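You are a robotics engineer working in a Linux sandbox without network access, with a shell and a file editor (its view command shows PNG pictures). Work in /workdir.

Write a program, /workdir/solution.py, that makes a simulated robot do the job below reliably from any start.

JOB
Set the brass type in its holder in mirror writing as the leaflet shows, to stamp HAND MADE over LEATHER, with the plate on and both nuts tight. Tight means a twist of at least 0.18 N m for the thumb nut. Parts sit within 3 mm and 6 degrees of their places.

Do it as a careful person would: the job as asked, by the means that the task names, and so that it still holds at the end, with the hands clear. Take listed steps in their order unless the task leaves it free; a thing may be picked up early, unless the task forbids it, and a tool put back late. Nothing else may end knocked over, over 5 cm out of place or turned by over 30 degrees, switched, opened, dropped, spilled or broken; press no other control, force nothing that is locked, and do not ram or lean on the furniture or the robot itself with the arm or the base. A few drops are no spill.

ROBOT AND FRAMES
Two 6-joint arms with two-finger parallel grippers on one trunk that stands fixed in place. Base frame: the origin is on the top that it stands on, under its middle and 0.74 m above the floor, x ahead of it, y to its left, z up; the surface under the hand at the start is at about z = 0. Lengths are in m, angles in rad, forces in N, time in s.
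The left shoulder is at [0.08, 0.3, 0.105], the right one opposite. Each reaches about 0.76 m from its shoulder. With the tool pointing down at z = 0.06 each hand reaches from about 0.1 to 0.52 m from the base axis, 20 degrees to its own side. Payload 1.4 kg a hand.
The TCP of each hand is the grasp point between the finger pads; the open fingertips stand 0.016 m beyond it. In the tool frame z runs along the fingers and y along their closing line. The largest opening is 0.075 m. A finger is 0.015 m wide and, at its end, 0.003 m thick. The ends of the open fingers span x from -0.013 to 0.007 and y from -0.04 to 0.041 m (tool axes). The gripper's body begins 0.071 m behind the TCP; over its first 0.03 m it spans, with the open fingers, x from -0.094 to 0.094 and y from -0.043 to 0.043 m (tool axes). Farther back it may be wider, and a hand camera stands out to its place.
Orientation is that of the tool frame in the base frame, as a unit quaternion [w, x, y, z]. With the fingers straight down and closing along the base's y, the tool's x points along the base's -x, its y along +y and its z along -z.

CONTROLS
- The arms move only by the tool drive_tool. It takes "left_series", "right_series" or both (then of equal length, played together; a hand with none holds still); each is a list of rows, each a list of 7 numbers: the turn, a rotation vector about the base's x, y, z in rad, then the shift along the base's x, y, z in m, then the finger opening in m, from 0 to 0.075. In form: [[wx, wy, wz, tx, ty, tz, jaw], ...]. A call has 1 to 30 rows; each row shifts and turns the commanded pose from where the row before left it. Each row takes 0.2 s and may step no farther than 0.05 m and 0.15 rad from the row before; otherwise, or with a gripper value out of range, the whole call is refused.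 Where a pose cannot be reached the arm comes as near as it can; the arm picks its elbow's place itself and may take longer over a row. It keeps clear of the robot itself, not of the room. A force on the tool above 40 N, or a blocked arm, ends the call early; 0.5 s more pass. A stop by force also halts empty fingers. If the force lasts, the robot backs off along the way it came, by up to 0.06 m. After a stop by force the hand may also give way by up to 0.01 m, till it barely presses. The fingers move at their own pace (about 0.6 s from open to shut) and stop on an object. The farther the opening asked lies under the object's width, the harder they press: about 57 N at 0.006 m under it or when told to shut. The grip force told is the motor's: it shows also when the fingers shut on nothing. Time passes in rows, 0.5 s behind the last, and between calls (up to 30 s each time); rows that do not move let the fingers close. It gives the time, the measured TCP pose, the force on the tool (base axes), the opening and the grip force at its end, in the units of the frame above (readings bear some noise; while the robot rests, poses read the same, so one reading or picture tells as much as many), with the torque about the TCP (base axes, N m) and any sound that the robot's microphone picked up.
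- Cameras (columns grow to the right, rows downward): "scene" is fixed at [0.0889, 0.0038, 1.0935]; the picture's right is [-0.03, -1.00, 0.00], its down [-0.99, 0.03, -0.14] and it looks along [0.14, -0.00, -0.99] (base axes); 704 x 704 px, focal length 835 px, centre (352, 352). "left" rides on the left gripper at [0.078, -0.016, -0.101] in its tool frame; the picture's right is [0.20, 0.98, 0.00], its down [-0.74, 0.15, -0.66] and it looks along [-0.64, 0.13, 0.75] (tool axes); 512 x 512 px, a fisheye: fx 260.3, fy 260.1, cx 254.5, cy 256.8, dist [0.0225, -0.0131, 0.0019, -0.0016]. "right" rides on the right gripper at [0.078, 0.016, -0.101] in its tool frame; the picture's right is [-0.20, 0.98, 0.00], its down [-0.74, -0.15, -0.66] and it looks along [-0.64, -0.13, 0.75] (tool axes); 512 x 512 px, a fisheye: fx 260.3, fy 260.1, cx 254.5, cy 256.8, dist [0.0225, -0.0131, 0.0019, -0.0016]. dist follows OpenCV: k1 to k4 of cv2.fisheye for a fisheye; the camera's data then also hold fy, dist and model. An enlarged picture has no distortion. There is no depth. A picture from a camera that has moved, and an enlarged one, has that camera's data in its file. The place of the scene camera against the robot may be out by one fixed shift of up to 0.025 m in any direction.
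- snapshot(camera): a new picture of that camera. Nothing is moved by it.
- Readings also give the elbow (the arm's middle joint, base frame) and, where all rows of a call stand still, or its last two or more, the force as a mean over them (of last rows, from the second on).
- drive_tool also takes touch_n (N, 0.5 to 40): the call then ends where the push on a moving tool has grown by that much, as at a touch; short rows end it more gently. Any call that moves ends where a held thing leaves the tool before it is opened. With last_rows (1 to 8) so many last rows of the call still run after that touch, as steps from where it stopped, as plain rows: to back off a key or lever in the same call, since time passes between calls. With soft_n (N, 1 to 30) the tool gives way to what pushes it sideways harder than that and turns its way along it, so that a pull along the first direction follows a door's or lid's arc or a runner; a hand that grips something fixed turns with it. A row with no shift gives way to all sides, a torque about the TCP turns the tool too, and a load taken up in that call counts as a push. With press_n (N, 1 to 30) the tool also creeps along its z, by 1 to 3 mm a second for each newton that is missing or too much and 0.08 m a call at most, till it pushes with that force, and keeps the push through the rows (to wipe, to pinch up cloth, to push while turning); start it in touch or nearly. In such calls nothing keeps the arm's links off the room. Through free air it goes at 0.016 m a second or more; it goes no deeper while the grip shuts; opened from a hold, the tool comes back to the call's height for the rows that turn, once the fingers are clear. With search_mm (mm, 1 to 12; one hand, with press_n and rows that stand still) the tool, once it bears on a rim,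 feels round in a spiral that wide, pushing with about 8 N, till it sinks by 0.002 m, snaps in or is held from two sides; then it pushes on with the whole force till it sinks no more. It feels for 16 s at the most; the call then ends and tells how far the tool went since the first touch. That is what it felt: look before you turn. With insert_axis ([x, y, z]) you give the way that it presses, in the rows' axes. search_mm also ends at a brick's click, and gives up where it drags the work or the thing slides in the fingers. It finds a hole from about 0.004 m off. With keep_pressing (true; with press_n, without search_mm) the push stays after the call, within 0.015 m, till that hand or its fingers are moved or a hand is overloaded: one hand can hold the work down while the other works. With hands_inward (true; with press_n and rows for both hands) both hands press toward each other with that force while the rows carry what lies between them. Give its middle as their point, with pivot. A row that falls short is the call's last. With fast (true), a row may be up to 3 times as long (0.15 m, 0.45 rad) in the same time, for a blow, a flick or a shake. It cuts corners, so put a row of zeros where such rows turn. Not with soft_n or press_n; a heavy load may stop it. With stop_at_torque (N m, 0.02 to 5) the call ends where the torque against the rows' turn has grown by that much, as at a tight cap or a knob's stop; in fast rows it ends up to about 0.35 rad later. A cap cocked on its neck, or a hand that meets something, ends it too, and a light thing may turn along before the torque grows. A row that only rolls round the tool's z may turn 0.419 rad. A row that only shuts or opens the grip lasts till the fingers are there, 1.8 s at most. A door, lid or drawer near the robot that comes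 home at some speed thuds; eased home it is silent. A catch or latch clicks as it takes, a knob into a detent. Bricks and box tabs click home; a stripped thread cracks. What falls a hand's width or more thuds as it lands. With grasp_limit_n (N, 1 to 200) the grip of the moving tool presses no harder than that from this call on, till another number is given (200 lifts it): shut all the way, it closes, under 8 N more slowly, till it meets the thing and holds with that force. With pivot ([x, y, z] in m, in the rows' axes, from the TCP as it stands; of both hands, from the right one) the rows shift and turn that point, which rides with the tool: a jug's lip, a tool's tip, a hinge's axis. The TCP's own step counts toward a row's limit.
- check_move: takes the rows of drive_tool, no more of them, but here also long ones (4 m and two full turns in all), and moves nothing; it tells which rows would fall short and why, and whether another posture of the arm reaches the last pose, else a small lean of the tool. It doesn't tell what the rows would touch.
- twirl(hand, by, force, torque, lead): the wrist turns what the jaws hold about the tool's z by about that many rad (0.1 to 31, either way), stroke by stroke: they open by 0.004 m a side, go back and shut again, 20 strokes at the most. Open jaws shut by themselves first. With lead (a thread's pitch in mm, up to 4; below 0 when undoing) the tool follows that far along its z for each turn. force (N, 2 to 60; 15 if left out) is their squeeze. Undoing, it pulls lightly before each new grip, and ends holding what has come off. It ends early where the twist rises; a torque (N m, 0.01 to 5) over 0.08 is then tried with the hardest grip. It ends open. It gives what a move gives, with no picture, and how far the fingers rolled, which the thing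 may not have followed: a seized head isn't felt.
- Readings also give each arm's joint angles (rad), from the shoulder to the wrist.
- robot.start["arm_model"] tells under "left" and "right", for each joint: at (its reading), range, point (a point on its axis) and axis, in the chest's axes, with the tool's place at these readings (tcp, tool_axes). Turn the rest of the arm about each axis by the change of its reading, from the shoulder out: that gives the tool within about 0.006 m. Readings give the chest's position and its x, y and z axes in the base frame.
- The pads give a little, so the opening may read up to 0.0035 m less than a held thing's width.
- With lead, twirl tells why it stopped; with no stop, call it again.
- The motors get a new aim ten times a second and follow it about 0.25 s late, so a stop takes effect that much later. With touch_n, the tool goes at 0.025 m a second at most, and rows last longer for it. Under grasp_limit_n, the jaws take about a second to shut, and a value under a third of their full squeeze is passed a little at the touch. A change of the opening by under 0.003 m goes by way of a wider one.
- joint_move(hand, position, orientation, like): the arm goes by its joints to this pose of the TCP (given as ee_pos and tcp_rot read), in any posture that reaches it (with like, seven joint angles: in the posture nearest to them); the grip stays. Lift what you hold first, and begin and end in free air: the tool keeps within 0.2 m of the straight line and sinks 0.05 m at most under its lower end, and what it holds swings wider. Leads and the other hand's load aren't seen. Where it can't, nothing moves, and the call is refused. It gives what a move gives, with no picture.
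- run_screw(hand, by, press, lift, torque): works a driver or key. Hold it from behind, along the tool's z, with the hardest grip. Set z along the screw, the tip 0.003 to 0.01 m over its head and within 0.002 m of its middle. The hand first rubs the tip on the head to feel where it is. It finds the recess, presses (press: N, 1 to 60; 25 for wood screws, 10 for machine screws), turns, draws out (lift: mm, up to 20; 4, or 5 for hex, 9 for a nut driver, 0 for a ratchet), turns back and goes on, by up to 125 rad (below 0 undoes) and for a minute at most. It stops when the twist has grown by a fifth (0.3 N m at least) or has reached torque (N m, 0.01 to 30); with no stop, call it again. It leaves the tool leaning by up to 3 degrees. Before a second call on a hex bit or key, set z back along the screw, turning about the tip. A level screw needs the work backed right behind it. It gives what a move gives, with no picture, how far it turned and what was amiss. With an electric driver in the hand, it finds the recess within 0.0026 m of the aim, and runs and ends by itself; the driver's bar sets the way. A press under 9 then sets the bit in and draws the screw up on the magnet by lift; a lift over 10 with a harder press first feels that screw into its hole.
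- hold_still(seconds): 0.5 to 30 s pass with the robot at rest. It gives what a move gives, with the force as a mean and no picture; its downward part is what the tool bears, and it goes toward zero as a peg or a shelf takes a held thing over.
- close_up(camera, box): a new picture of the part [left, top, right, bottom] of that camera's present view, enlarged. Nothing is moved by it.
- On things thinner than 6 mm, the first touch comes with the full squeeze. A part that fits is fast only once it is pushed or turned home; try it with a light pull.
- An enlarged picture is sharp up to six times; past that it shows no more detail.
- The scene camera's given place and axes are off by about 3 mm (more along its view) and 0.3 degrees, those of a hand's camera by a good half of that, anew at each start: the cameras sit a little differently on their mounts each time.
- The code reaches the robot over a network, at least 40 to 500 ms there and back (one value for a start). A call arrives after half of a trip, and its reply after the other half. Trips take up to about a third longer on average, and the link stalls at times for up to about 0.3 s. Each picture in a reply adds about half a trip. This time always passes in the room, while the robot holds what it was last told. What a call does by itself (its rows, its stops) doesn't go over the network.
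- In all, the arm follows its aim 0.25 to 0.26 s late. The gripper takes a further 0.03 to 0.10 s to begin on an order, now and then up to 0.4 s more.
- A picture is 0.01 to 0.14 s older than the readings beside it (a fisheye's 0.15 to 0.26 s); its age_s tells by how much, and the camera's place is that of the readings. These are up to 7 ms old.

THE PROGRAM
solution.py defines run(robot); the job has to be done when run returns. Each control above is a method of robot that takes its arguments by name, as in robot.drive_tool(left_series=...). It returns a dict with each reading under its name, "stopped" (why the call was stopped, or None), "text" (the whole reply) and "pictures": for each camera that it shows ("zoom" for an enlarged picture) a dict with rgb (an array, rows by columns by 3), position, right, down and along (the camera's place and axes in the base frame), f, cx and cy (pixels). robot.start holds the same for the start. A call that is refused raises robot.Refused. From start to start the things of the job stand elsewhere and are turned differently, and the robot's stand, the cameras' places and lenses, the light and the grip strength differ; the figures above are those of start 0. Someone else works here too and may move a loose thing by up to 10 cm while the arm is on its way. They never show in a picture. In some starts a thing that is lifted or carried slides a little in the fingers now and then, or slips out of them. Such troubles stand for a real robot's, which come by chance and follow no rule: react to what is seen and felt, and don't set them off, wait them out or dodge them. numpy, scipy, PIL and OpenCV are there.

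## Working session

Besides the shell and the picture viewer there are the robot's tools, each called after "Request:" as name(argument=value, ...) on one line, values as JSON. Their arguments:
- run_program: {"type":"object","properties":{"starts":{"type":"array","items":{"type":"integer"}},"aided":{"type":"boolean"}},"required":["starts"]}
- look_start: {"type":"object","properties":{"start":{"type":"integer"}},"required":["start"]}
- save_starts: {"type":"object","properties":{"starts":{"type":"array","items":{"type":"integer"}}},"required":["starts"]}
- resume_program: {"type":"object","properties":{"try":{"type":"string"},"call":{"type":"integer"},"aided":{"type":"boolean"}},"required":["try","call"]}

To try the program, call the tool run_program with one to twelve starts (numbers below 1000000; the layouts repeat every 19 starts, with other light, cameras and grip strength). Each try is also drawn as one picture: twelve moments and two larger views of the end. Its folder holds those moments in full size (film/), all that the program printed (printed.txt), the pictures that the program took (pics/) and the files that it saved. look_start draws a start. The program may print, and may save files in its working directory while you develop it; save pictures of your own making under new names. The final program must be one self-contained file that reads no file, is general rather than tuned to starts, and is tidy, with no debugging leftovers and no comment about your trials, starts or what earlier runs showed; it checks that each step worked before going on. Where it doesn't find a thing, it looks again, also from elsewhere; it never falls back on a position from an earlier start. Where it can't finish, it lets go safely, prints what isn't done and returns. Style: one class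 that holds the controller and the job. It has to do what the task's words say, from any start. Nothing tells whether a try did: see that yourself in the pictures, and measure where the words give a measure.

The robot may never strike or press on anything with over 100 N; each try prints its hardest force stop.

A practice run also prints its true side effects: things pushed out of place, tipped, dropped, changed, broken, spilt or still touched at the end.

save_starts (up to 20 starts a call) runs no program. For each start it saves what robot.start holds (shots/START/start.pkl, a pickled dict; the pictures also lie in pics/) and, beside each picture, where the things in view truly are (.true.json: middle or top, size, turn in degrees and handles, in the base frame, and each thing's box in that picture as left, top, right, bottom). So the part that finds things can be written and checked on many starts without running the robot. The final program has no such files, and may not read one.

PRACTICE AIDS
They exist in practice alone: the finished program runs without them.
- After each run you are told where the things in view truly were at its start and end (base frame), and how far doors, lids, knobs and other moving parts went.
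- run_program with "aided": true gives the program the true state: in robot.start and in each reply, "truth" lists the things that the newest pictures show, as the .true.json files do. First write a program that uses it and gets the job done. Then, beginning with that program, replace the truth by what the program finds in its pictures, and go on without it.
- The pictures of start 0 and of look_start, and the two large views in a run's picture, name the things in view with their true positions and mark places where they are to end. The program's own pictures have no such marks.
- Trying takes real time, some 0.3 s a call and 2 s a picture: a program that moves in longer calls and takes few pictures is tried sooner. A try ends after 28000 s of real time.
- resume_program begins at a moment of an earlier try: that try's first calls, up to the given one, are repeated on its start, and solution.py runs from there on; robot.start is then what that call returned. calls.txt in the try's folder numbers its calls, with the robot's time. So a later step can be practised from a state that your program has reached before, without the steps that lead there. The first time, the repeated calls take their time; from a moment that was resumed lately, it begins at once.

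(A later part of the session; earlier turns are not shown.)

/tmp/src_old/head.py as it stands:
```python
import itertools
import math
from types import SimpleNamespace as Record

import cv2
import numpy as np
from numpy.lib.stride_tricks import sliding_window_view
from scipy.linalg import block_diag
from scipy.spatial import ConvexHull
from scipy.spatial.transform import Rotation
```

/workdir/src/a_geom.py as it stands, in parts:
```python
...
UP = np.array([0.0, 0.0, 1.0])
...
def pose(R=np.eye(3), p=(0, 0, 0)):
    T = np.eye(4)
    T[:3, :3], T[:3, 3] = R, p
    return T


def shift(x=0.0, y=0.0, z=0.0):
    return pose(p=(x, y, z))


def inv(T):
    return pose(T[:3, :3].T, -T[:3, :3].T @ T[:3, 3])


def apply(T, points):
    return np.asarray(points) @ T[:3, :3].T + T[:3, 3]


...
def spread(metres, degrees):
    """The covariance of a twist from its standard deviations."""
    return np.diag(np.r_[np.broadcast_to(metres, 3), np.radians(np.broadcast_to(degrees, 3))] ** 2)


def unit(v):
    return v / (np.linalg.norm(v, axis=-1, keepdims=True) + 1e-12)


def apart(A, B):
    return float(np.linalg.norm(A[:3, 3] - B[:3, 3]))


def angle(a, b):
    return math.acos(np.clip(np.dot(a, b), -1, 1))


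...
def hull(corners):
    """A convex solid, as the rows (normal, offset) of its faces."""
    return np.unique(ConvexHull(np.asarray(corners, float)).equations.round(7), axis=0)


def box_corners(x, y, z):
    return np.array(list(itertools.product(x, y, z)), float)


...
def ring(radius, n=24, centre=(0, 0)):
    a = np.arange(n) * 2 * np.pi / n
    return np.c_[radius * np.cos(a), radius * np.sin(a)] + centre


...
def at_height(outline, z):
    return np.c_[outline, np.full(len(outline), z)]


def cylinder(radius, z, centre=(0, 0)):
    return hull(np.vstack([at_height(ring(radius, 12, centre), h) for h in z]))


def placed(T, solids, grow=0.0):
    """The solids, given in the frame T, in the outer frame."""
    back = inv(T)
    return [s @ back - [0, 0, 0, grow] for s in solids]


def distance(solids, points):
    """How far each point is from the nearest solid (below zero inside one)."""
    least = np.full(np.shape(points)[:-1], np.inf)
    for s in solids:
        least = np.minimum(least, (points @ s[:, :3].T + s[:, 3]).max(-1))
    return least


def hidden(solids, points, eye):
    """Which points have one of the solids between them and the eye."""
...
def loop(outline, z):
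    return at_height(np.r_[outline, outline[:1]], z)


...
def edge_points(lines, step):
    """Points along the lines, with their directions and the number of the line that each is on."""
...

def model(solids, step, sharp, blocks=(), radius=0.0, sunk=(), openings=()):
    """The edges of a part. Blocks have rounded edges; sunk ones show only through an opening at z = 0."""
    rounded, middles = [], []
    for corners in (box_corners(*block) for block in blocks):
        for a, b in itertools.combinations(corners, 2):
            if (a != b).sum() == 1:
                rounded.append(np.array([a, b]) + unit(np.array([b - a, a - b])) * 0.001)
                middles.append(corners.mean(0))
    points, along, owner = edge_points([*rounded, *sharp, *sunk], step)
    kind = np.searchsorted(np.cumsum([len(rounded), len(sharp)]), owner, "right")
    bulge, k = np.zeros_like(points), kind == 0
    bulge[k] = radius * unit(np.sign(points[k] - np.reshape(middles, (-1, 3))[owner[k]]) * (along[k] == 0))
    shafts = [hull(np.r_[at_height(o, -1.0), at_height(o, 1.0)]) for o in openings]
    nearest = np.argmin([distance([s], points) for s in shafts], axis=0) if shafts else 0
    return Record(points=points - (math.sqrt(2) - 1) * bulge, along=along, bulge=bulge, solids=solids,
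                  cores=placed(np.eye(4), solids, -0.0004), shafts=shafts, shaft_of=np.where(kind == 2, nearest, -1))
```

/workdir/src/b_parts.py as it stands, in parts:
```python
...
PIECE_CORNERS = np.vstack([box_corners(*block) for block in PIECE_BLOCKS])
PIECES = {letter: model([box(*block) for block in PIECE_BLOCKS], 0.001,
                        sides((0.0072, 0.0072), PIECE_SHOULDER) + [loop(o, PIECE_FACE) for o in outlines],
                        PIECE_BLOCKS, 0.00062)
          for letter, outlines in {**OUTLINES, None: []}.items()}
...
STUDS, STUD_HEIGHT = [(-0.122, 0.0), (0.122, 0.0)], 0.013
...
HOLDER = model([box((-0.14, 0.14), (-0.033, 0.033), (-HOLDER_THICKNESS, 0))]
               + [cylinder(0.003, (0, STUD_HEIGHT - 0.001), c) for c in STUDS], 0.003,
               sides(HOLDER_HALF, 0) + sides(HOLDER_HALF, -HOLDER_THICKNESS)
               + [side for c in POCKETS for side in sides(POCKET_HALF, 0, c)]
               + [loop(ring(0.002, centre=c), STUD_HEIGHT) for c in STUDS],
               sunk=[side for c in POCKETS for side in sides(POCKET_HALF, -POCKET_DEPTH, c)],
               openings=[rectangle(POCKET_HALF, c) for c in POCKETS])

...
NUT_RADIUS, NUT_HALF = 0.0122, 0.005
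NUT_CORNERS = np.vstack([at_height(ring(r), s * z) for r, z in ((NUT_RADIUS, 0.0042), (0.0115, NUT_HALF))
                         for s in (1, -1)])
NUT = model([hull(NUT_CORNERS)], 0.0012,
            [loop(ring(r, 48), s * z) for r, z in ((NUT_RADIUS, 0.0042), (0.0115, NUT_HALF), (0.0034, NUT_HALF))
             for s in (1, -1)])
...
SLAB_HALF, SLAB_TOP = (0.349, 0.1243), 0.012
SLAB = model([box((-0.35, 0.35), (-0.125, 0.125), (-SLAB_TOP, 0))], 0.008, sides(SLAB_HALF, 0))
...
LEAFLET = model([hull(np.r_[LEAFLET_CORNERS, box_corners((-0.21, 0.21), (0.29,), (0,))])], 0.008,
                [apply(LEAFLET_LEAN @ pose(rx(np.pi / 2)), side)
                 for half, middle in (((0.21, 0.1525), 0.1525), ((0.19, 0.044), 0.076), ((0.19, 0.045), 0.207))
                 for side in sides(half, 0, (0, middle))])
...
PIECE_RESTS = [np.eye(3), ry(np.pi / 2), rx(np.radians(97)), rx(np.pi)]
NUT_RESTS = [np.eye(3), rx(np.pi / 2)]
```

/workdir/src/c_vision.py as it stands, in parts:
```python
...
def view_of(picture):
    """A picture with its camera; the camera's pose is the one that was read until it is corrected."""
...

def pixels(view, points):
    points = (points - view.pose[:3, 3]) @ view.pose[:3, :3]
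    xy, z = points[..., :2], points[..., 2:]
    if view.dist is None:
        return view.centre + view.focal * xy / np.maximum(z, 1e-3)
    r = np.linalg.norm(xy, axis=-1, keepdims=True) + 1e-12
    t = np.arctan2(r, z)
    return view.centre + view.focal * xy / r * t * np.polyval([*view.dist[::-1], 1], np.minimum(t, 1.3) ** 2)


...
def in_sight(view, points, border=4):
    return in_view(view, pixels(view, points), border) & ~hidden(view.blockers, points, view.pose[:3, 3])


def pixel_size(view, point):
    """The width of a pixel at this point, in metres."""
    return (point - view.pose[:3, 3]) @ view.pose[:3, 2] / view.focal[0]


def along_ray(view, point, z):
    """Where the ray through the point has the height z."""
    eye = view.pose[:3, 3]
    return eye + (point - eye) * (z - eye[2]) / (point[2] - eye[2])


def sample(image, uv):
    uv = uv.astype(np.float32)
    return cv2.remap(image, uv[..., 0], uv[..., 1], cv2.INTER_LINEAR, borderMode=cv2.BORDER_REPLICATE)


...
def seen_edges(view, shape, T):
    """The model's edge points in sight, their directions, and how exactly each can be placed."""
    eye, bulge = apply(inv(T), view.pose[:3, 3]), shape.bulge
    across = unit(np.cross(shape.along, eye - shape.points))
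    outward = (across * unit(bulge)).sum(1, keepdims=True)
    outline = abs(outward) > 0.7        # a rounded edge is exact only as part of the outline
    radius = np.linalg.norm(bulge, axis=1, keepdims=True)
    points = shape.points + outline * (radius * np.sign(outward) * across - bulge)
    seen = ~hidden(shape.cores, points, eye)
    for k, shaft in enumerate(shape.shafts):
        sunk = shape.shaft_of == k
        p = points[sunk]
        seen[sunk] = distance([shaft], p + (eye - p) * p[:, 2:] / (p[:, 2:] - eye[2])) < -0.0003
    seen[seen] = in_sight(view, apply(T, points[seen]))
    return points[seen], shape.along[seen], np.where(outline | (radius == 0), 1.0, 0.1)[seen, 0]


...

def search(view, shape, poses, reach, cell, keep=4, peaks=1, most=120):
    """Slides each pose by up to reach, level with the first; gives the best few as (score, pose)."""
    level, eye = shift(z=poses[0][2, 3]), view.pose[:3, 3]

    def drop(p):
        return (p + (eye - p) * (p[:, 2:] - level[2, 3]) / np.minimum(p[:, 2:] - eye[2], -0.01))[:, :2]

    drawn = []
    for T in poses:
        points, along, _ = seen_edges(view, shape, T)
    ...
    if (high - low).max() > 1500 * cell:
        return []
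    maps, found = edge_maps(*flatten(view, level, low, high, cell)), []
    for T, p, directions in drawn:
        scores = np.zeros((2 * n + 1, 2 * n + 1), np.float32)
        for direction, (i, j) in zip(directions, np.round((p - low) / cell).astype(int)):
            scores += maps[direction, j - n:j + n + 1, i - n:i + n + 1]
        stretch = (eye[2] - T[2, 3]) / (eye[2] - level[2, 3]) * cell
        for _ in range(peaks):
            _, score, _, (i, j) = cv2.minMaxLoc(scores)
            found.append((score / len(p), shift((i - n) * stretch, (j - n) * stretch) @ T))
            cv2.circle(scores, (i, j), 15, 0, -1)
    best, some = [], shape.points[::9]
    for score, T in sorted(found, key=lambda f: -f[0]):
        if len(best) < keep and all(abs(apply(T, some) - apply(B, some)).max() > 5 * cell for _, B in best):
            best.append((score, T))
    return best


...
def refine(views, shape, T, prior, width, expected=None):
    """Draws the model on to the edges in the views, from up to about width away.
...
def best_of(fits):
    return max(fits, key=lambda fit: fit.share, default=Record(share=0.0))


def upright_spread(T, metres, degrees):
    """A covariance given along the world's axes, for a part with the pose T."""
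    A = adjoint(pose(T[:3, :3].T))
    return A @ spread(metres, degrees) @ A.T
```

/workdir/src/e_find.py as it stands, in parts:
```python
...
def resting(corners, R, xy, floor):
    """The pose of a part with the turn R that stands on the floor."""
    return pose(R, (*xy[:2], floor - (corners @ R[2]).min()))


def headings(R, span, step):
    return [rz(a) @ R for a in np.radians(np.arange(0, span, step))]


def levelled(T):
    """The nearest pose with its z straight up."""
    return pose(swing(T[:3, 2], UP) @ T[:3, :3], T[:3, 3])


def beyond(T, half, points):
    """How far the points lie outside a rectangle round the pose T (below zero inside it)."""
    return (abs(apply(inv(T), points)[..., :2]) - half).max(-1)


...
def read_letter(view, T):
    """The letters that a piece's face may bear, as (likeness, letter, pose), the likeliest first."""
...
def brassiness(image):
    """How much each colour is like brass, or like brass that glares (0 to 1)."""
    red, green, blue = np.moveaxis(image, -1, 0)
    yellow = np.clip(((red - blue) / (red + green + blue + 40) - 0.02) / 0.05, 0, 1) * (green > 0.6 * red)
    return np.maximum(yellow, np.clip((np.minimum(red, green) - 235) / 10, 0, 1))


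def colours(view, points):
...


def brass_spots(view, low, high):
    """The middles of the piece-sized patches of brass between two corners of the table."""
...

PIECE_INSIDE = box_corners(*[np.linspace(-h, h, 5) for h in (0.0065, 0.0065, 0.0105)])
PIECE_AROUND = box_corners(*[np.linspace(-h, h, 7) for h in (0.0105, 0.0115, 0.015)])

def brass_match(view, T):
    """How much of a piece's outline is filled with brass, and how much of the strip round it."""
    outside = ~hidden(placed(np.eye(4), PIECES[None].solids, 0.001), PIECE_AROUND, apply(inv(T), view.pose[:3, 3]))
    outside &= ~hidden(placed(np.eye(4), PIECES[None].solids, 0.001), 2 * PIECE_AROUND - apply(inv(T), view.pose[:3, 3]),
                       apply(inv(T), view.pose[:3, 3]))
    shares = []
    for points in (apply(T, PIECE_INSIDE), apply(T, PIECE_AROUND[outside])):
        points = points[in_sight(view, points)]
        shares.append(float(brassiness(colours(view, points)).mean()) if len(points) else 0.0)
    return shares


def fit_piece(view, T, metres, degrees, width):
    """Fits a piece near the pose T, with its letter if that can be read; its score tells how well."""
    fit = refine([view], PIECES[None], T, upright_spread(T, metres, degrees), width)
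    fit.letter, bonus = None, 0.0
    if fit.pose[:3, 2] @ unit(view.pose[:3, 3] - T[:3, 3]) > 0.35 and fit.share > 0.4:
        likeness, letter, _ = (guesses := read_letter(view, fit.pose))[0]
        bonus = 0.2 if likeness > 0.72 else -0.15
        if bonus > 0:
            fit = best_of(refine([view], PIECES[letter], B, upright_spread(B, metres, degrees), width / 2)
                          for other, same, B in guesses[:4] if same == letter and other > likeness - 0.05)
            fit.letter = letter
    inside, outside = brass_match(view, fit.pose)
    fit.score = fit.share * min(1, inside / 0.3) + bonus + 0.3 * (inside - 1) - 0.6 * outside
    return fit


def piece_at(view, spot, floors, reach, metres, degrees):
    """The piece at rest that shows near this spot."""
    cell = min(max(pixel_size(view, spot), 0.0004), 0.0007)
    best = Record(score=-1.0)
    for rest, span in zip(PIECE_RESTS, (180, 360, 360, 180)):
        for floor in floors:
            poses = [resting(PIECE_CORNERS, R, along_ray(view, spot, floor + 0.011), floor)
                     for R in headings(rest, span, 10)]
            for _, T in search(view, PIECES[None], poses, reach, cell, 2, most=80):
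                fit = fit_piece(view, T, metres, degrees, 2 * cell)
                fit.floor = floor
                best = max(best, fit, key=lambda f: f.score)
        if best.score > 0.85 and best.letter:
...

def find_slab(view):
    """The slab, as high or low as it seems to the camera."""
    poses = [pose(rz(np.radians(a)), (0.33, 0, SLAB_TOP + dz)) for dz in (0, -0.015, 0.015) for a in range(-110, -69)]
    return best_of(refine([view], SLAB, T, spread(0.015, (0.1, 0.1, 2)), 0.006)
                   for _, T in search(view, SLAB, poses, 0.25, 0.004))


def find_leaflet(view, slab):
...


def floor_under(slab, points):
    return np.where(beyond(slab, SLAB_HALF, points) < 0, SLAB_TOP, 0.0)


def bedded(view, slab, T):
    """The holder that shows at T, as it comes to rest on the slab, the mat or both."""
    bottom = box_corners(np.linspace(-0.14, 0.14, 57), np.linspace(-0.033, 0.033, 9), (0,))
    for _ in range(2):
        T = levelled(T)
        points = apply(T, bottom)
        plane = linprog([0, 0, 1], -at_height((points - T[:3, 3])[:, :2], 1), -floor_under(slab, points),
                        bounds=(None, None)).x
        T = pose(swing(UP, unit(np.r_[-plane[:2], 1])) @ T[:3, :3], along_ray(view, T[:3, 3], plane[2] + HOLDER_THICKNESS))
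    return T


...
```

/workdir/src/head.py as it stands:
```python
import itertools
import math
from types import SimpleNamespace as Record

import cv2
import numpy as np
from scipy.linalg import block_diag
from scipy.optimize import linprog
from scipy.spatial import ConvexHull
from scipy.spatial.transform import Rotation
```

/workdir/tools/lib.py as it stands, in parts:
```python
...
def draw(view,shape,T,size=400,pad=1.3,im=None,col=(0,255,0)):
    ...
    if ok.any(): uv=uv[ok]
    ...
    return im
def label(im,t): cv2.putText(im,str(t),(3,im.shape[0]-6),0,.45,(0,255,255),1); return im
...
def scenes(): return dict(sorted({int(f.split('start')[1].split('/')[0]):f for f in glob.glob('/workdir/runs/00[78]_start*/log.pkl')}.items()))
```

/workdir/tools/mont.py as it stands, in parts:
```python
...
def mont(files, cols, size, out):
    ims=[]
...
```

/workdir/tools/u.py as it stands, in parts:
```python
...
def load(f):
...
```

View /tmp/a.png

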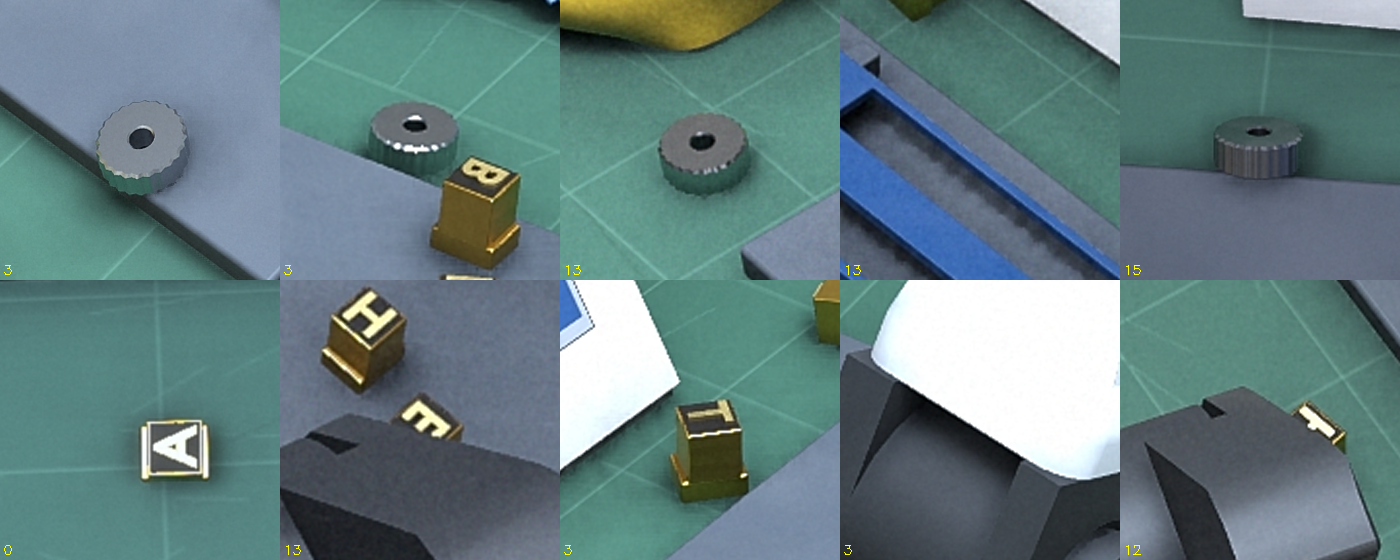

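```bash
cd /workdir && python3 - <<'E'
s=open('src/a_geom.py').read()
i=s.index('def model(')
s=s[:i]+'''def model(solids, step, sharp, blocks=(), radius=0.0, rods=(), sunk=(), openings=()):
    """The edges of a part.

    Blocks have edges rounded by the radius, rods (an axis and a radius) show their two
    outlines, and sunk edges show only through one of the openings at z = 0.
    """
    rounded, middles = [], []
    for corners in (box_corners(*block) for block in blocks):
        for a, b in itertools.combinations(corners, 2):
            if (a != b).sum() == 1:
                rounded.append(np.array([a, b]) + unit(np.array([b - a, a - b])) * 0.001)
                middles.append(corners.mean(0))
    axes, radii = [axis for axis, _ in rods for _ in "+-"], [s * r for _, r in rods for s in (1, -1)]
    points, along, owner = edge_points([*rounded, *axes, *sharp, *sunk], step)
    kind = np.searchsorted(np.cumsum([len(rounded), len(axes), len(sharp)]), owner, "right")
    bulge, k = np.zeros_like(points), kind == 0
    bulge[k] = radius * unit(np.sign(points[k] - np.reshape(middles, (-1, 3))[owner[k]]) * (along[k] == 0))
    aside = np.zeros((len(points), 1))
    aside[kind == 1, 0] = np.array(radii)[owner[kind == 1] - len(rounded)]
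    shafts = [hull(np.r_[at_height(o, -1.0), at_height(o, 1.0)]) for o in openings]
    nearest = np.argmin([distance([s], points) for s in shafts], axis=0) if shafts else 0
    return Record(points=points - (math.sqrt(2) - 1) * bulge, along=along, bulge=bulge, aside=aside, solids=solids,
                  cores=placed(np.eye(4), solids, -0.0004), shafts=shafts, shaft_of=np.where(kind == 3, nearest, -1))
'''
open('src/a_geom.py','w').write(s)
s=open('src/b_parts.py').read()
s=s.replace('''               + [loop(ring(0.002, centre=c), STUD_HEIGHT) for c in STUDS],
''','''               + [loop(ring(0.002, centre=c), STUD_HEIGHT) for c in STUDS],
               rods=[(at_height([c, c], (0.001, 0.011)), 0.003) for c in STUDS],
''')
s=s.replace('''             for s in (1, -1)])

# The slab''','''             for s in (1, -1)], rods=[(at_height([(0, 0)] * 2, (-0.004, 0.004)), NUT_RADIUS)])

# The slab''')
open('src/b_parts.py','w').write(s)
s=open('src/c_vision.py').read()
s=s.replace('''    points = shape.points + outline * (radius * np.sign(outward) * across - bulge)
    seen = ~hidden(shape.cores, points, eye)
''','''    points = shape.points + outline * (radius * np.sign(outward) * across - bulge) + shape.aside * across
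    seen = ~hidden(shape.cores, points, eye) & (abs((unit(eye - points) * shape.along).sum(1)) < 0.97)
''')
s=s.replace('''def search(view, shape, poses, reach, cell, keep=4, peaks=1, most=120):
    """Slides each pose by up to reach, level with the first; gives the best few as (score, pose)."""''','''def search(view, shape, poses, reach, cell, keep=4, most=120, alone=0.0):
    """Slides each pose by up to reach, level with the first; gives the best few as (score, pose).

    With alone, a place scores by how much better it fits than those that far from it.
    """''')
s=s.replace('''        for _ in range(peaks):
            _, score, _, (i, j) = cv2.minMaxLoc(scores)
            found.append((score / len(p), shift((i - n) * stretch, (j - n) * stretch) @ T))
            cv2.circle(scores, (i, j), 15, 0, -1)
''','''        _, score, _, (i, j) = cv2.minMaxLoc(scores)
        if alone:
            score -= sample(scores, ring(alone / cell, 64, (i, j))[None]).max()
        found.append((score / len(p), shift((i - n) * stretch, (j - n) * stretch) @ T))
''')
open('src/c_vision.py','w').write(s)
s=open('src/e_find.py').read()
s=s.replace("np.clip((np.minimum(red, green) - 235) / 10, 0, 1)","np.clip((np.minimum(red, green) - 200) / 25, 0, 1)")
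i=s.index('PIECE_INSIDE ='); j=s.index('def find_slab')
s=s[:i]+'''def brass_match(view, T):
    """How much of a piece's outline is filled with brass, and how much of the strip round it."""
    eye = view.pose[:3, 3]
    inside = apply(T, box_corners(*[np.linspace(-h, h, 5) for h in (0.0065, 0.0065, 0.0105)]))
    around = apply(T, box_corners(*[np.linspace(-h, h, 7) for h in (0.0105, 0.0115, 0.015)]))
    around = around[~hidden(placed(T, PIECES[None].solids, 0.001), 2 * around - eye, eye)]
    shown = [points[in_sight(view, points)] for points in (inside, around)]
    return [float(brassiness(colours(view, points)).mean()) if len(points) else 0.0 for points in shown]


def fit_piece(view, T, prior, width):
    """Fits a piece near the pose T, with its letter if that can be read; its score tells how well."""
    fit = refine([view], PIECES[None], T, upright_spread(T, *prior), width)
    fit.letter, bonus = None, 0.0
    if fit.pose[:3, 2] @ unit(view.pose[:3, 3] - T[:3, 3]) > 0.35 and fit.share > 0.4:
        likeness, letter, _ = (guesses := read_letter(view, fit.pose))[0]
        bonus = 0.2 if likeness > 0.72 else -0.15
        if bonus > 0:
            fit = best_of(refine([view], PIECES[letter], B, upright_spread(B, *prior), width / 2)
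                          for other, same, B in guesses[:4] if same == letter and other > likeness - 0.05)
            fit.letter = letter
    inside, outside = brass_match(view, fit.pose)
    fit.score = fit.share * min(1, inside / 0.3) + bonus + 0.3 * (inside - 1) - 0.6 * outside
    return fit


def fit_nut(view, T, prior, width):
    """Fits a nut near the pose T; its score tells how well, and how free of colour its upper half is."""
    fit = refine([view], NUT, T, upright_spread(T, *prior), width)
    upper = apply(fit.pose, at_height(ring(0.008), 0)) + 0.003 * UP
    colour = np.median(colours(view, upper), axis=0)
    tint = float(np.ptp(colour) / (colour.sum() + 40))
    fit.letter, fit.score = None, fit.share * min(1, fit.count / 80) - 4 * max(0, tint - 0.09)
    return fit


def floor_under(slab, points):
    return np.where(beyond(slab, SLAB_HALF, points) < 0, SLAB_TOP, 0.0)


def floors_at(view, slab, spot, margin):
    """The heights on which a small part that shows at this spot may rest."""
    return [floor for floor, way in ((0.0, -1), (SLAB_TOP, 1))
            if way * beyond(slab, SLAB_HALF, along_ray(view, spot, floor + 0.01)) < margin]


def part_at(view, kind, spot, floors, reach, prior):
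    """The piece or nut at rest that shows near this spot."""
    cell = max(min(pixel_size(view, spot), 0.0007), 0.0004, reach / 40)
    best = Record(score=-1.0)
    for turns in kind.turns:
        for floor in floors:
            poses = [resting(kind.corners, R, along_ray(view, spot, floor + 0.01), floor) for R in turns]
            for _, T in search(view, kind.shape, poses, reach, cell, 2, 80):
                best = max(best, kind.fit(view, T, prior, 2 * cell), key=lambda fit: fit.score)
        if best.score > 0.85 and best.letter:
            break
    return best


def nut_spots(view, low, high):
    """The places between two corners of the table where something shows a nut's outline, as (score, place)."""
    found, bare = [], Record(**{**vars(view), "blockers": []})
    counts = np.ceil((high - low) / 0.09).astype(int)
    for middle in at_height((np.argwhere(np.ones(counts)) + 0.5) / counts * (high - low) + low, 0.012):
        for turns in NUT_KIND.turns:
            poses = [pose(R, middle) for R in turns]
            found += search(bare, NUT, poses, 0.05, max(0.0007, pixel_size(view, middle)), 2, 70, alone=0.011)
    return [(score, T[:3, 3]) for score, T in found if score > 0.12 and in_sight(view, T[None, :3, 3] + 0.005 * UP)[0]]


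def small_parts(views, slab):
    """The pieces and the likely nuts that the views show, each between its corners low and high."""
    parts = []

    def add(view, kind, spot, reach, least):
        eye = view.pose[:3, 3]
        if not hidden([s for p in parts for s in placed(p.pose, p.kind.shape.solids, 0.003)], 2 * spot[None] - eye, eye)[0]:
            fit = part_at(view, kind, spot, floors_at(view, slab, spot, 0.006), reach, AT_REST)
            if fit.score > least and all(apart(fit.pose, p.pose) > 0.015 for p in parts):
                parts.append(Record(kind=kind, pose=fit.pose, letter=fit.letter, score=fit.score, view=view))

    for view in views:
        for spot in brass_spots(view, view.low, view.high):
            add(view, PIECE_KIND, spot, 0.014, 0.55)
    spots = [(score, spot, view) for view in views for score, spot in nut_spots(view, view.low, view.high)]
    for score, spot, view in sorted(spots, key=lambda s: -s[0])[:40]:
        n=len(parts)
        add(view, NUT_KIND, spot, 0.005, 0.5)
        if len(parts)>n: parts[-1].lone=score
    return parts


AT_REST = ((0.003, 0.003, 0.001), (0.8, 0.8, 6))
PIECE_KIND = Record(shape=PIECES[None], corners=PIECE_CORNERS, fit=fit_piece,
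                    turns=[headings(R, span, 10) for R, span in zip(PIECE_RESTS, (180, 360, 360, 180))])
NUT_KIND = Record(shape=NUT, corners=NUT_CORNERS, fit=fit_nut, turns=[NUT_RESTS[:1], headings(NUT_RESTS[1], 180, 12)])


'''+s[j:]
a=s.rindex('def floor_under'); b=s.index('def bedded')
s=s[:a]+s[b:]
open('src/e_find.py','w').write(s)
E
cat > /tmp/w3.py <<'E'
import sys; sys.path.insert(0,'/workdir/tools')
from lib import *
W=pickle.load(open('/tmp/w2.pkl','rb')); ims=[]; OUT={}
for s,fn in scenes().items():
    if len(sys.argv)>2 and str(s) not in sys.argv[2:]: continue
    L=pickle.load(open(fn,'rb')); v=view_of(L['snap']['pictures']['scene']); tiles=[view_of(t[2]) for t in L['tiles']]; t0=time.time(); w=Record(**W[s]); 
    f=find_slab(v); g=refine(tiles,SLAB,f.pose,spread(.01,[.2,.2,2]),.002); up=shift(z=SLAB_TOP-g.pose[2,3]); S=levelled(up@g.pose)
    for t in tiles+[v]: t.pose=up@t.read
    Hh=bedded(v,S,up@inv(w.up)@w.holder); lf=find_leaflet(v,S)
    fixed=[cylinder(.05,(0,.05)),cylinder(.035,(0,.1)),cylinder(.055,(0,.16),(.06,.3)),cylinder(.055,(0,.16),(.06,-.3))]
    for t,(x,y,_) in zip(tiles,L['tiles']): t.blockers=placed(lf.pose,LEAFLET.solids,.002)+placed(Hh,HOLDER.solids[:1],.001)+fixed; t.low=np.array([x-.145,y-.125]); t.high=np.array([x+.145,y+.125])
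    P=small_parts(tiles,S); found=[p for p in P if p.kind is PIECE_KIND]; N=sorted([p for p in P if p.kind is NUT_KIND],key=lambda p:-p.score-p.lone)
    for g in N[:3]: ims.append(label(draw(g.view,NUT,g.pose,size=120),f'{s} N{g.score:.2f} {g.lone:.2f}'))
    tr={tuple(t['centre']):t for t in L['start']['truth'][1:]+L['snap']['truth'][1:]}.values()
    E=[];bad=[]
    for t in tr:
        g=min(found,key=lambda g:np.linalg.norm(g.pose[:2,3]-t['centre'][:2])); n='*' if 'diamond' in t['name'] else t['name'].split()[1].upper()
        d=g.pose[:3,3]-t['centre']; tilt=np.degrees(angle(g.pose[:3,2],UP))
        if np.linalg.norm(d)>.03: bad.append(('miss',n,t['centre'])); continue
        E.append(d); dy=(np.degrees(math.atan2(g.pose[1,0],g.pose[0,0]))-t['yaw']+180)%360-180
        if n in 'HN*': dy=(dy+90)%180-90
        if abs(tilt-t['tilt'])>4 or (g.letter!=n and (t['tilt']==0 or g.letter)) or (t['tilt']==0 and abs(dy)>7): bad.append((n,g.letter,round(tilt),t['tilt'],round(dy)))
    print(s,'leaf %.2f'%lf.share,len(found),''.join(sorted(g.letter or '?' for g in found)),'min %.2f'%min(g.score for g in found),bad,'nuts',['%.2f/%.2f'%(g.score,g.lone) for g in N[:4]],round(time.time()-t0),flush=True)
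pickle.dump(ims,open('/tmp/ims%s.pkl'%sys.argv[1],'wb'))
E
cat > /tmp/w3.sh <<'E'
(python3 /tmp/w3.py a 0 1 2 3 4 5 6 7 > /tmp/oa &  python3 /tmp/w3.py b 8 9 10 12 13 15 16 18 >/tmp/ob; wait); cat /tmp/oa /tmp/ob; python3 -c "
import sys; sys.path.insert(0,'/workdir/tools')
from lib import *
mont((pickle.load(open('/tmp/imsa.pkl','rb'))+pickle.load(open('/tmp/imsb.pkl','rb')))[:112],12,120,'/tmp/a.png')"
E
sh /tmp/w3.sh
```

```text
0 leaf 0.89 20 **???AAABDDEEEFKMNRT min 0.84 [] nuts ['0.77/0.71', '0.75/0.63', '0.60/0.22'] 12
1 leaf 1.00 18 **????AAABDEFHKLRT min 0.87 [('miss', 'M', [0.313, 0.441, 0.013]), ('miss', 'D', [0.378, 0.439, 0.009])] nuts ['0.85/0.61', '0.86/0.53', '0.52/0.16'] 12
2 leaf 0.96 20 **???AABDEEEFHHKLMRT min 0.85 [] nuts ['0.86/0.54', '0.85/0.53'] 16
3 leaf 0.97 19 **???AAABDDEFHHKMNT min 0.76 [('miss', 'E', [0.107, -0.468, 0.013])] nuts ['0.89/0.28', '0.91/0.25'] 25
4 leaf 0.87 20 *???AABDEEEFHHKLMNRT min 0.79 [] nuts ['0.88/0.57', '0.87/0.33'] 10
5 leaf 1.00 20 **?AABDDEEEFHHKLMNRT min 0.86 [] nuts ['0.91/0.49', '0.79/0.44'] 7
6 leaf 1.00 22 **???AABDDEEEFHHKLMNRT min 0.81 [] nuts ['0.87/0.46', '0.87/0.41'] 17
7 leaf 0.96 20 **??AABDDEEFHHKLMNRT min 0.85 [('H', None, 97, 0, 32)] nuts ['0.86/0.64', '0.85/0.56'] 13
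8 leaf 0.98 20 **????AAABDDEEEFHKNR min 0.73 [('H', None, 97, 90, -84)] nuts ['0.88/0.59', '0.86/0.58'] 15
9 leaf 0.96 20 **?AAABDDEEFHHKLMNRT min 0.95 [] nuts ['0.85/0.56', '0.90/0.41'] 14
10 leaf 0.87 20 *??AAABDDEEEFHHKLMNT min 0.72 [] nuts ['0.95/0.65', '0.93/0.34'] 14
12 leaf 0.98 19 *??AAABDDEEEFHKLMNR min 0.87 [('miss', 'H', [0.204, -0.217, 0.013])] nuts ['0.86/0.47', '0.89/0.37'] 13
13 leaf 0.85 19 **??AABDDEEFHHKLNRT min 0.88 [('miss', 'E', [0.265, -0.285, 0.025])] nuts ['0.82/0.28'] 14
15 leaf 1.00 20 **?AAABDDEEFHHKLMNRT min 0.89 [] nuts ['0.79/0.61'] 12
16 leaf 1.00 20 **??AAABDDEEFHKLMNRT min 0.78 [] nuts ['0.83/0.56', '0.71/0.64'] 13
18 leaf 0.87 20 **?AAABDDEEFHHKLMNRT min 0.84 [('E', None, 97, 90, 141)] nuts ['0.95/0.32', '0.97/0.24'] 13
```

View /tmp/a.png

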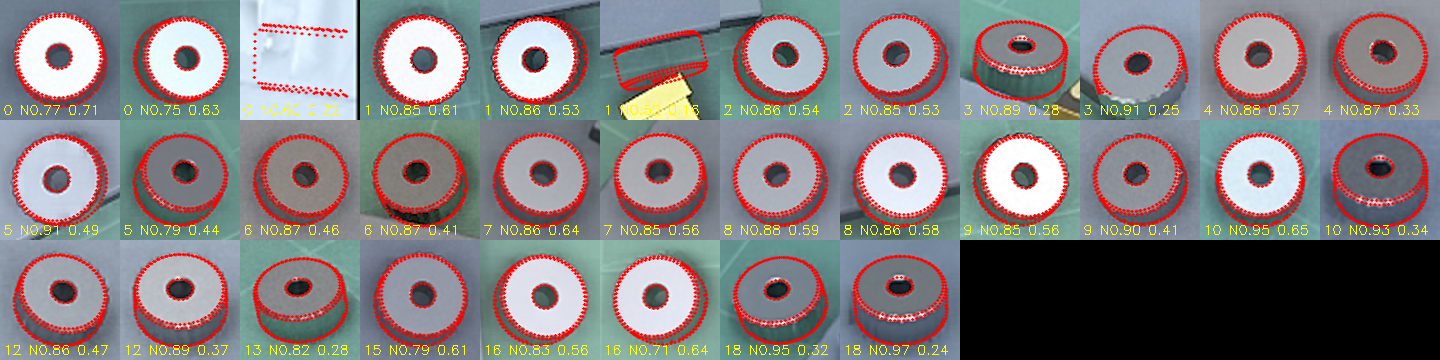

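```bash
cd /workdir
cat > /tmp/w5.py <<'E'
import sys; sys.path.insert(0,'/workdir/tools')
from lib import *
W=pickle.load(open('/tmp/w2.pkl','rb')); ims=[]
def setup(s):
    L=pickle.load(open(scenes()[s],'rb')); v=view_of(L['snap']['pictures']['scene']); tiles=[view_of(t[2]) for t in L['tiles']]
    for t,(x,y,_) in zip(tiles,L['tiles']): t.pose=W[s]['up']@t.read; t.low=np.array([x-.145,y-.125]); t.high=np.array([x+.145,y+.125]); t.blockers=placed(W[s]['leaf'],LEAFLET.solids,.002)+placed(W[s]['holder'],HOLDER.solids[:1],.001)+placed(W[s]['slab'],SLAB.solids,-.002)
    return tiles,W[s]['slab']
tiles,S=setup(15); p=np.array([.454,.1416,.01]); t=min(tiles,key=lambda t:abs(pixels(t,p)-t.size/2).max())
print([(round(a,2),b) for a,b in nut_spots(t,t.low,t.high)])
f=part_at(t,NUT_KIND,p,[0,.012],.01,AT_REST); print(f.score,f.share,f.count,f.pose[:3,3],floors_at(t,S,p,.006)); ims.append(draw(t,NUT,f.pose,size=300,pad=2))
tiles,S=setup(6)
for g in small_parts(tiles,S):
    if g.kind is PIECE_KIND and not g.letter: ims.append(label(draw(g.view,g.kind.shape,g.pose,size=300,pad=3),'%.2f %s'%(g.score,g.pose[:3,3])))
mont(ims,6,250,'/tmp/a.png')
im=cv2.imread('shots/13/pics/000_scene.png'); L=pickle.load(open(scenes()[13],'rb')); 
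cv2.imwrite('/tmp/b.png',np.hstack([cv2.resize(L['tiles'][k][2]['rgb'][:,:,::-1],(520,520)) for k in (7,8,6)]))
E
python3 /tmp/w5.py
```

```text
[(np.float32(0.16), array([0.2565, 0.253 , 0.012 ])), (np.float32(0.12), array([0.2571, 0.2537, 0.012 ])), (np.float32(0.25), array([0.3548, 0.1291, 0.012 ])), (np.float32(0.12), array([0.3555, 0.1291, 0.012 ])), (np.float32(0.21), array([0.3905, 0.1921, 0.012 ])), (np.float32(0.19), array([0.3947, 0.1921, 0.012 ])), (np.float32(0.15), array([0.3919, 0.1893, 0.012 ])), (np.float32(0.22), array([0.3933, 0.2929, 0.012 ])), (np.float32(0.12), array([0.3961, 0.2957, 0.012 ])), (np.float32(0.21), array([0.433 , 0.2621, 0.012 ])), (np.float32(0.13), array([0.4301, 0.2635, 0.012 ]))]
0.8230055570602417 0.8230055570602417 222 [0.4506 0.1421 0.0123] [0.0]
```

View /tmp/a.png

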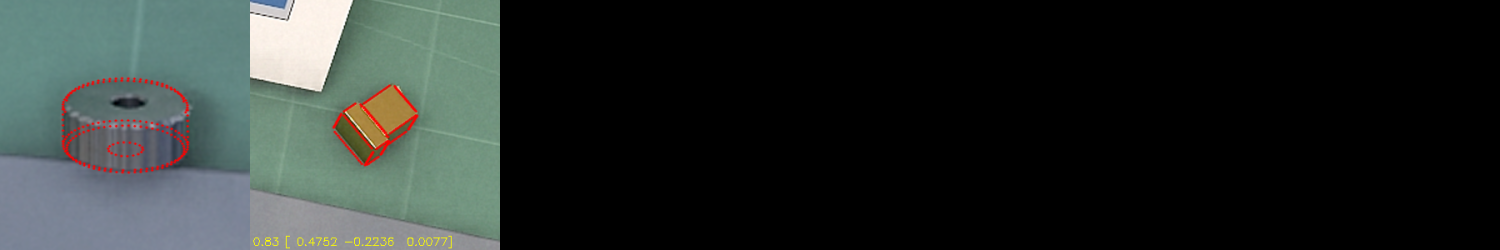

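View /tmp/b.png

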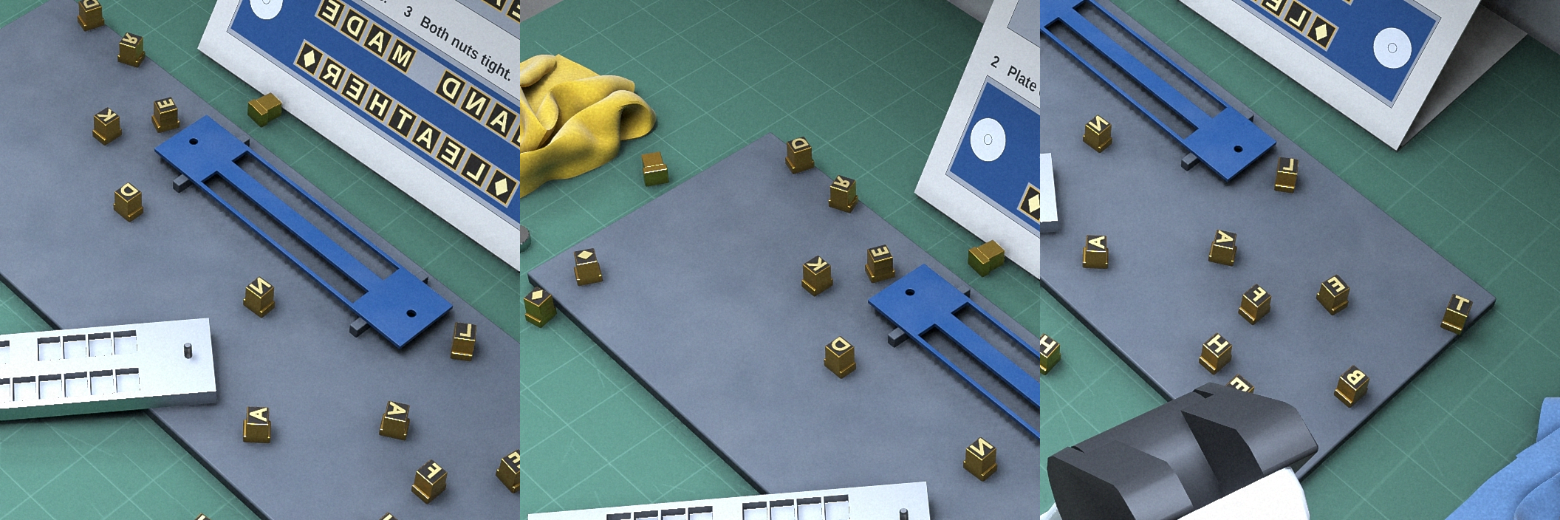

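```bash
cd /workdir && python3 - <<'E'
s=open('src/c_vision.py').read()
s=s.replace('''        _, score, _, (i, j) = cv2.minMaxLoc(scores)
        if alone:
            score -= sample(scores, ring(alone / cell, 64, (i, j))[None]).max()
''','''        if alone:
            m = round(alone / cell)
            wide = np.pad(cv2.dilate(scores, np.ones((3, 3))), m, "edge")
            scores -= np.max([wide[j:j + 2 * n + 1, i:i + 2 * n + 1]
                              for i, j in np.round(ring(m, 24, (m, m))).astype(int)], axis=0)
        _, score, _, (i, j) = cv2.minMaxLoc(scores)
''')
s=s.replace('''def pixels(view, points):''','''def changed(record, **fields):
    return Record(**{**vars(record), **fields})


def pixels(view, points):''')
open('src/c_vision.py','w').write(s)
s=open('src/e_find.py').read()
s=s.replace("fit.score = fit.share * min(1, inside / 0.3) + bonus","fit.score = fit.share * min(1, inside / 0.3) * min(1, fit.count / 80) + bonus")
s=s.replace('Record(**{**vars(view), "blockers": []})','changed(view, blockers=[])')
s=s.replace("if score > 0.12 and","if score > 0.1 and")
open('src/e_find.py','w').write(s)
E
sed -i 's/+fixed; t.low/+fixed+placed(S,SLAB.solids,-.002); t.low/' /tmp/w3.py; sh /tmp/w3.sh | cut -c1-60,120-400 | sed 's/\[(.*)\]//' ; grep -o "nuts.*" /tmp/oa /tmp/ob
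```

```text
0 leaf 0.89 20 **???AAABDDEEEFKMNRT min 0.84 [] nuts ['0.77/
1 leaf 1.00 18 **????AAABDEFHKLRT min 0.87 [('miss', 'M', [0 nuts ['0.85/0.59', '0.86/0.51', '0.59/0.17'] 14
2 leaf 0.96 20 **???AABDEEEFHHKLMRT min 0.85 [] nuts ['0.86/
3 leaf 0.97 19 **???AAABDDEFHHKMNT min 0.76 [('miss', 'E', [
4 leaf 0.87 20 *???AABDEEEFHHKLMNRT min 0.79 [] nuts ['0.89/
5 leaf 1.00 20 **?AABDDEEEFHHKLMNRT min 0.86 [] nuts ['0.88/
6 leaf 1.00 20 **?AABDDEEEFHHKLMNRT min 0.82 [] nuts ['0.87/
7 leaf 0.96 20 **??AABDDEEFHHKLMNRT min 0.85 [('H', None, 97
8 leaf 0.98 20 **????AAABDDEEEFHKNR min 0.73 [('H', None, 97
9 leaf 0.96 20 **?AAABDDEEFHHKLMNRT min 0.95 [] nuts ['0.85/
10 leaf 0.87 20 *??AAABDDEEEFHHKLMNT min 0.72 [] nuts ['0.95
12 leaf 0.98 19 *??AAABDDEEEFHKLMNR min 0.87 [('miss', 'H', 
13 leaf 0.85 19 **??AABDDEEFHHKLNRT min 0.88 [('miss', 'E', 
15 leaf 1.00 20 **?AAABDDEEFHHKLMNRT min 0.89 [] nuts ['0.79
16 leaf 1.00 20 **??AAABDDEEFHKLMNRT min 0.78 [] nuts ['0.83
18 leaf 0.87 20 **?AAABDDEEFHHKLMNRT min 0.84 [('E', None, 9
/tmp/oa:nuts ['0.77/0.68', '0.75/0.62', '0.55/0.20'] 12
/tmp/oa:nuts ['0.85/0.59', '0.86/0.51', '0.59/0.17'] 14
/tmp/oa:nuts ['0.86/0.52', '0.86/0.51'] 13
/tmp/oa:nuts ['0.89/0.27', '0.91/0.24'] 25
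/tmp/oa:nuts ['0.89/0.56', '0.86/0.31'] 10
/tmp/oa:nuts ['0.88/0.46', '0.79/0.43'] 10
/tmp/oa:nuts ['0.87/0.43', '0.87/0.41'] 15
/tmp/oa:nuts ['0.86/0.62', '0.86/0.54'] 12
/tmp/ob:nuts ['0.87/0.56', '0.86/0.55'] 16
/tmp/ob:nuts ['0.85/0.55', '0.90/0.39'] 13
/tmp/ob:nuts ['0.95/0.62', '0.93/0.30'] 16
/tmp/ob:nuts ['0.86/0.44', '0.91/0.36'] 13
/tmp/ob:nuts ['0.82/0.26'] 13
/tmp/ob:nuts ['0.79/0.57'] 12
/tmp/ob:nuts ['0.83/0.55', '0.71/0.62', '0.63/0.16'] 14
/tmp/ob:nuts ['0.95/0.30', '0.97/0.23'] 12
```

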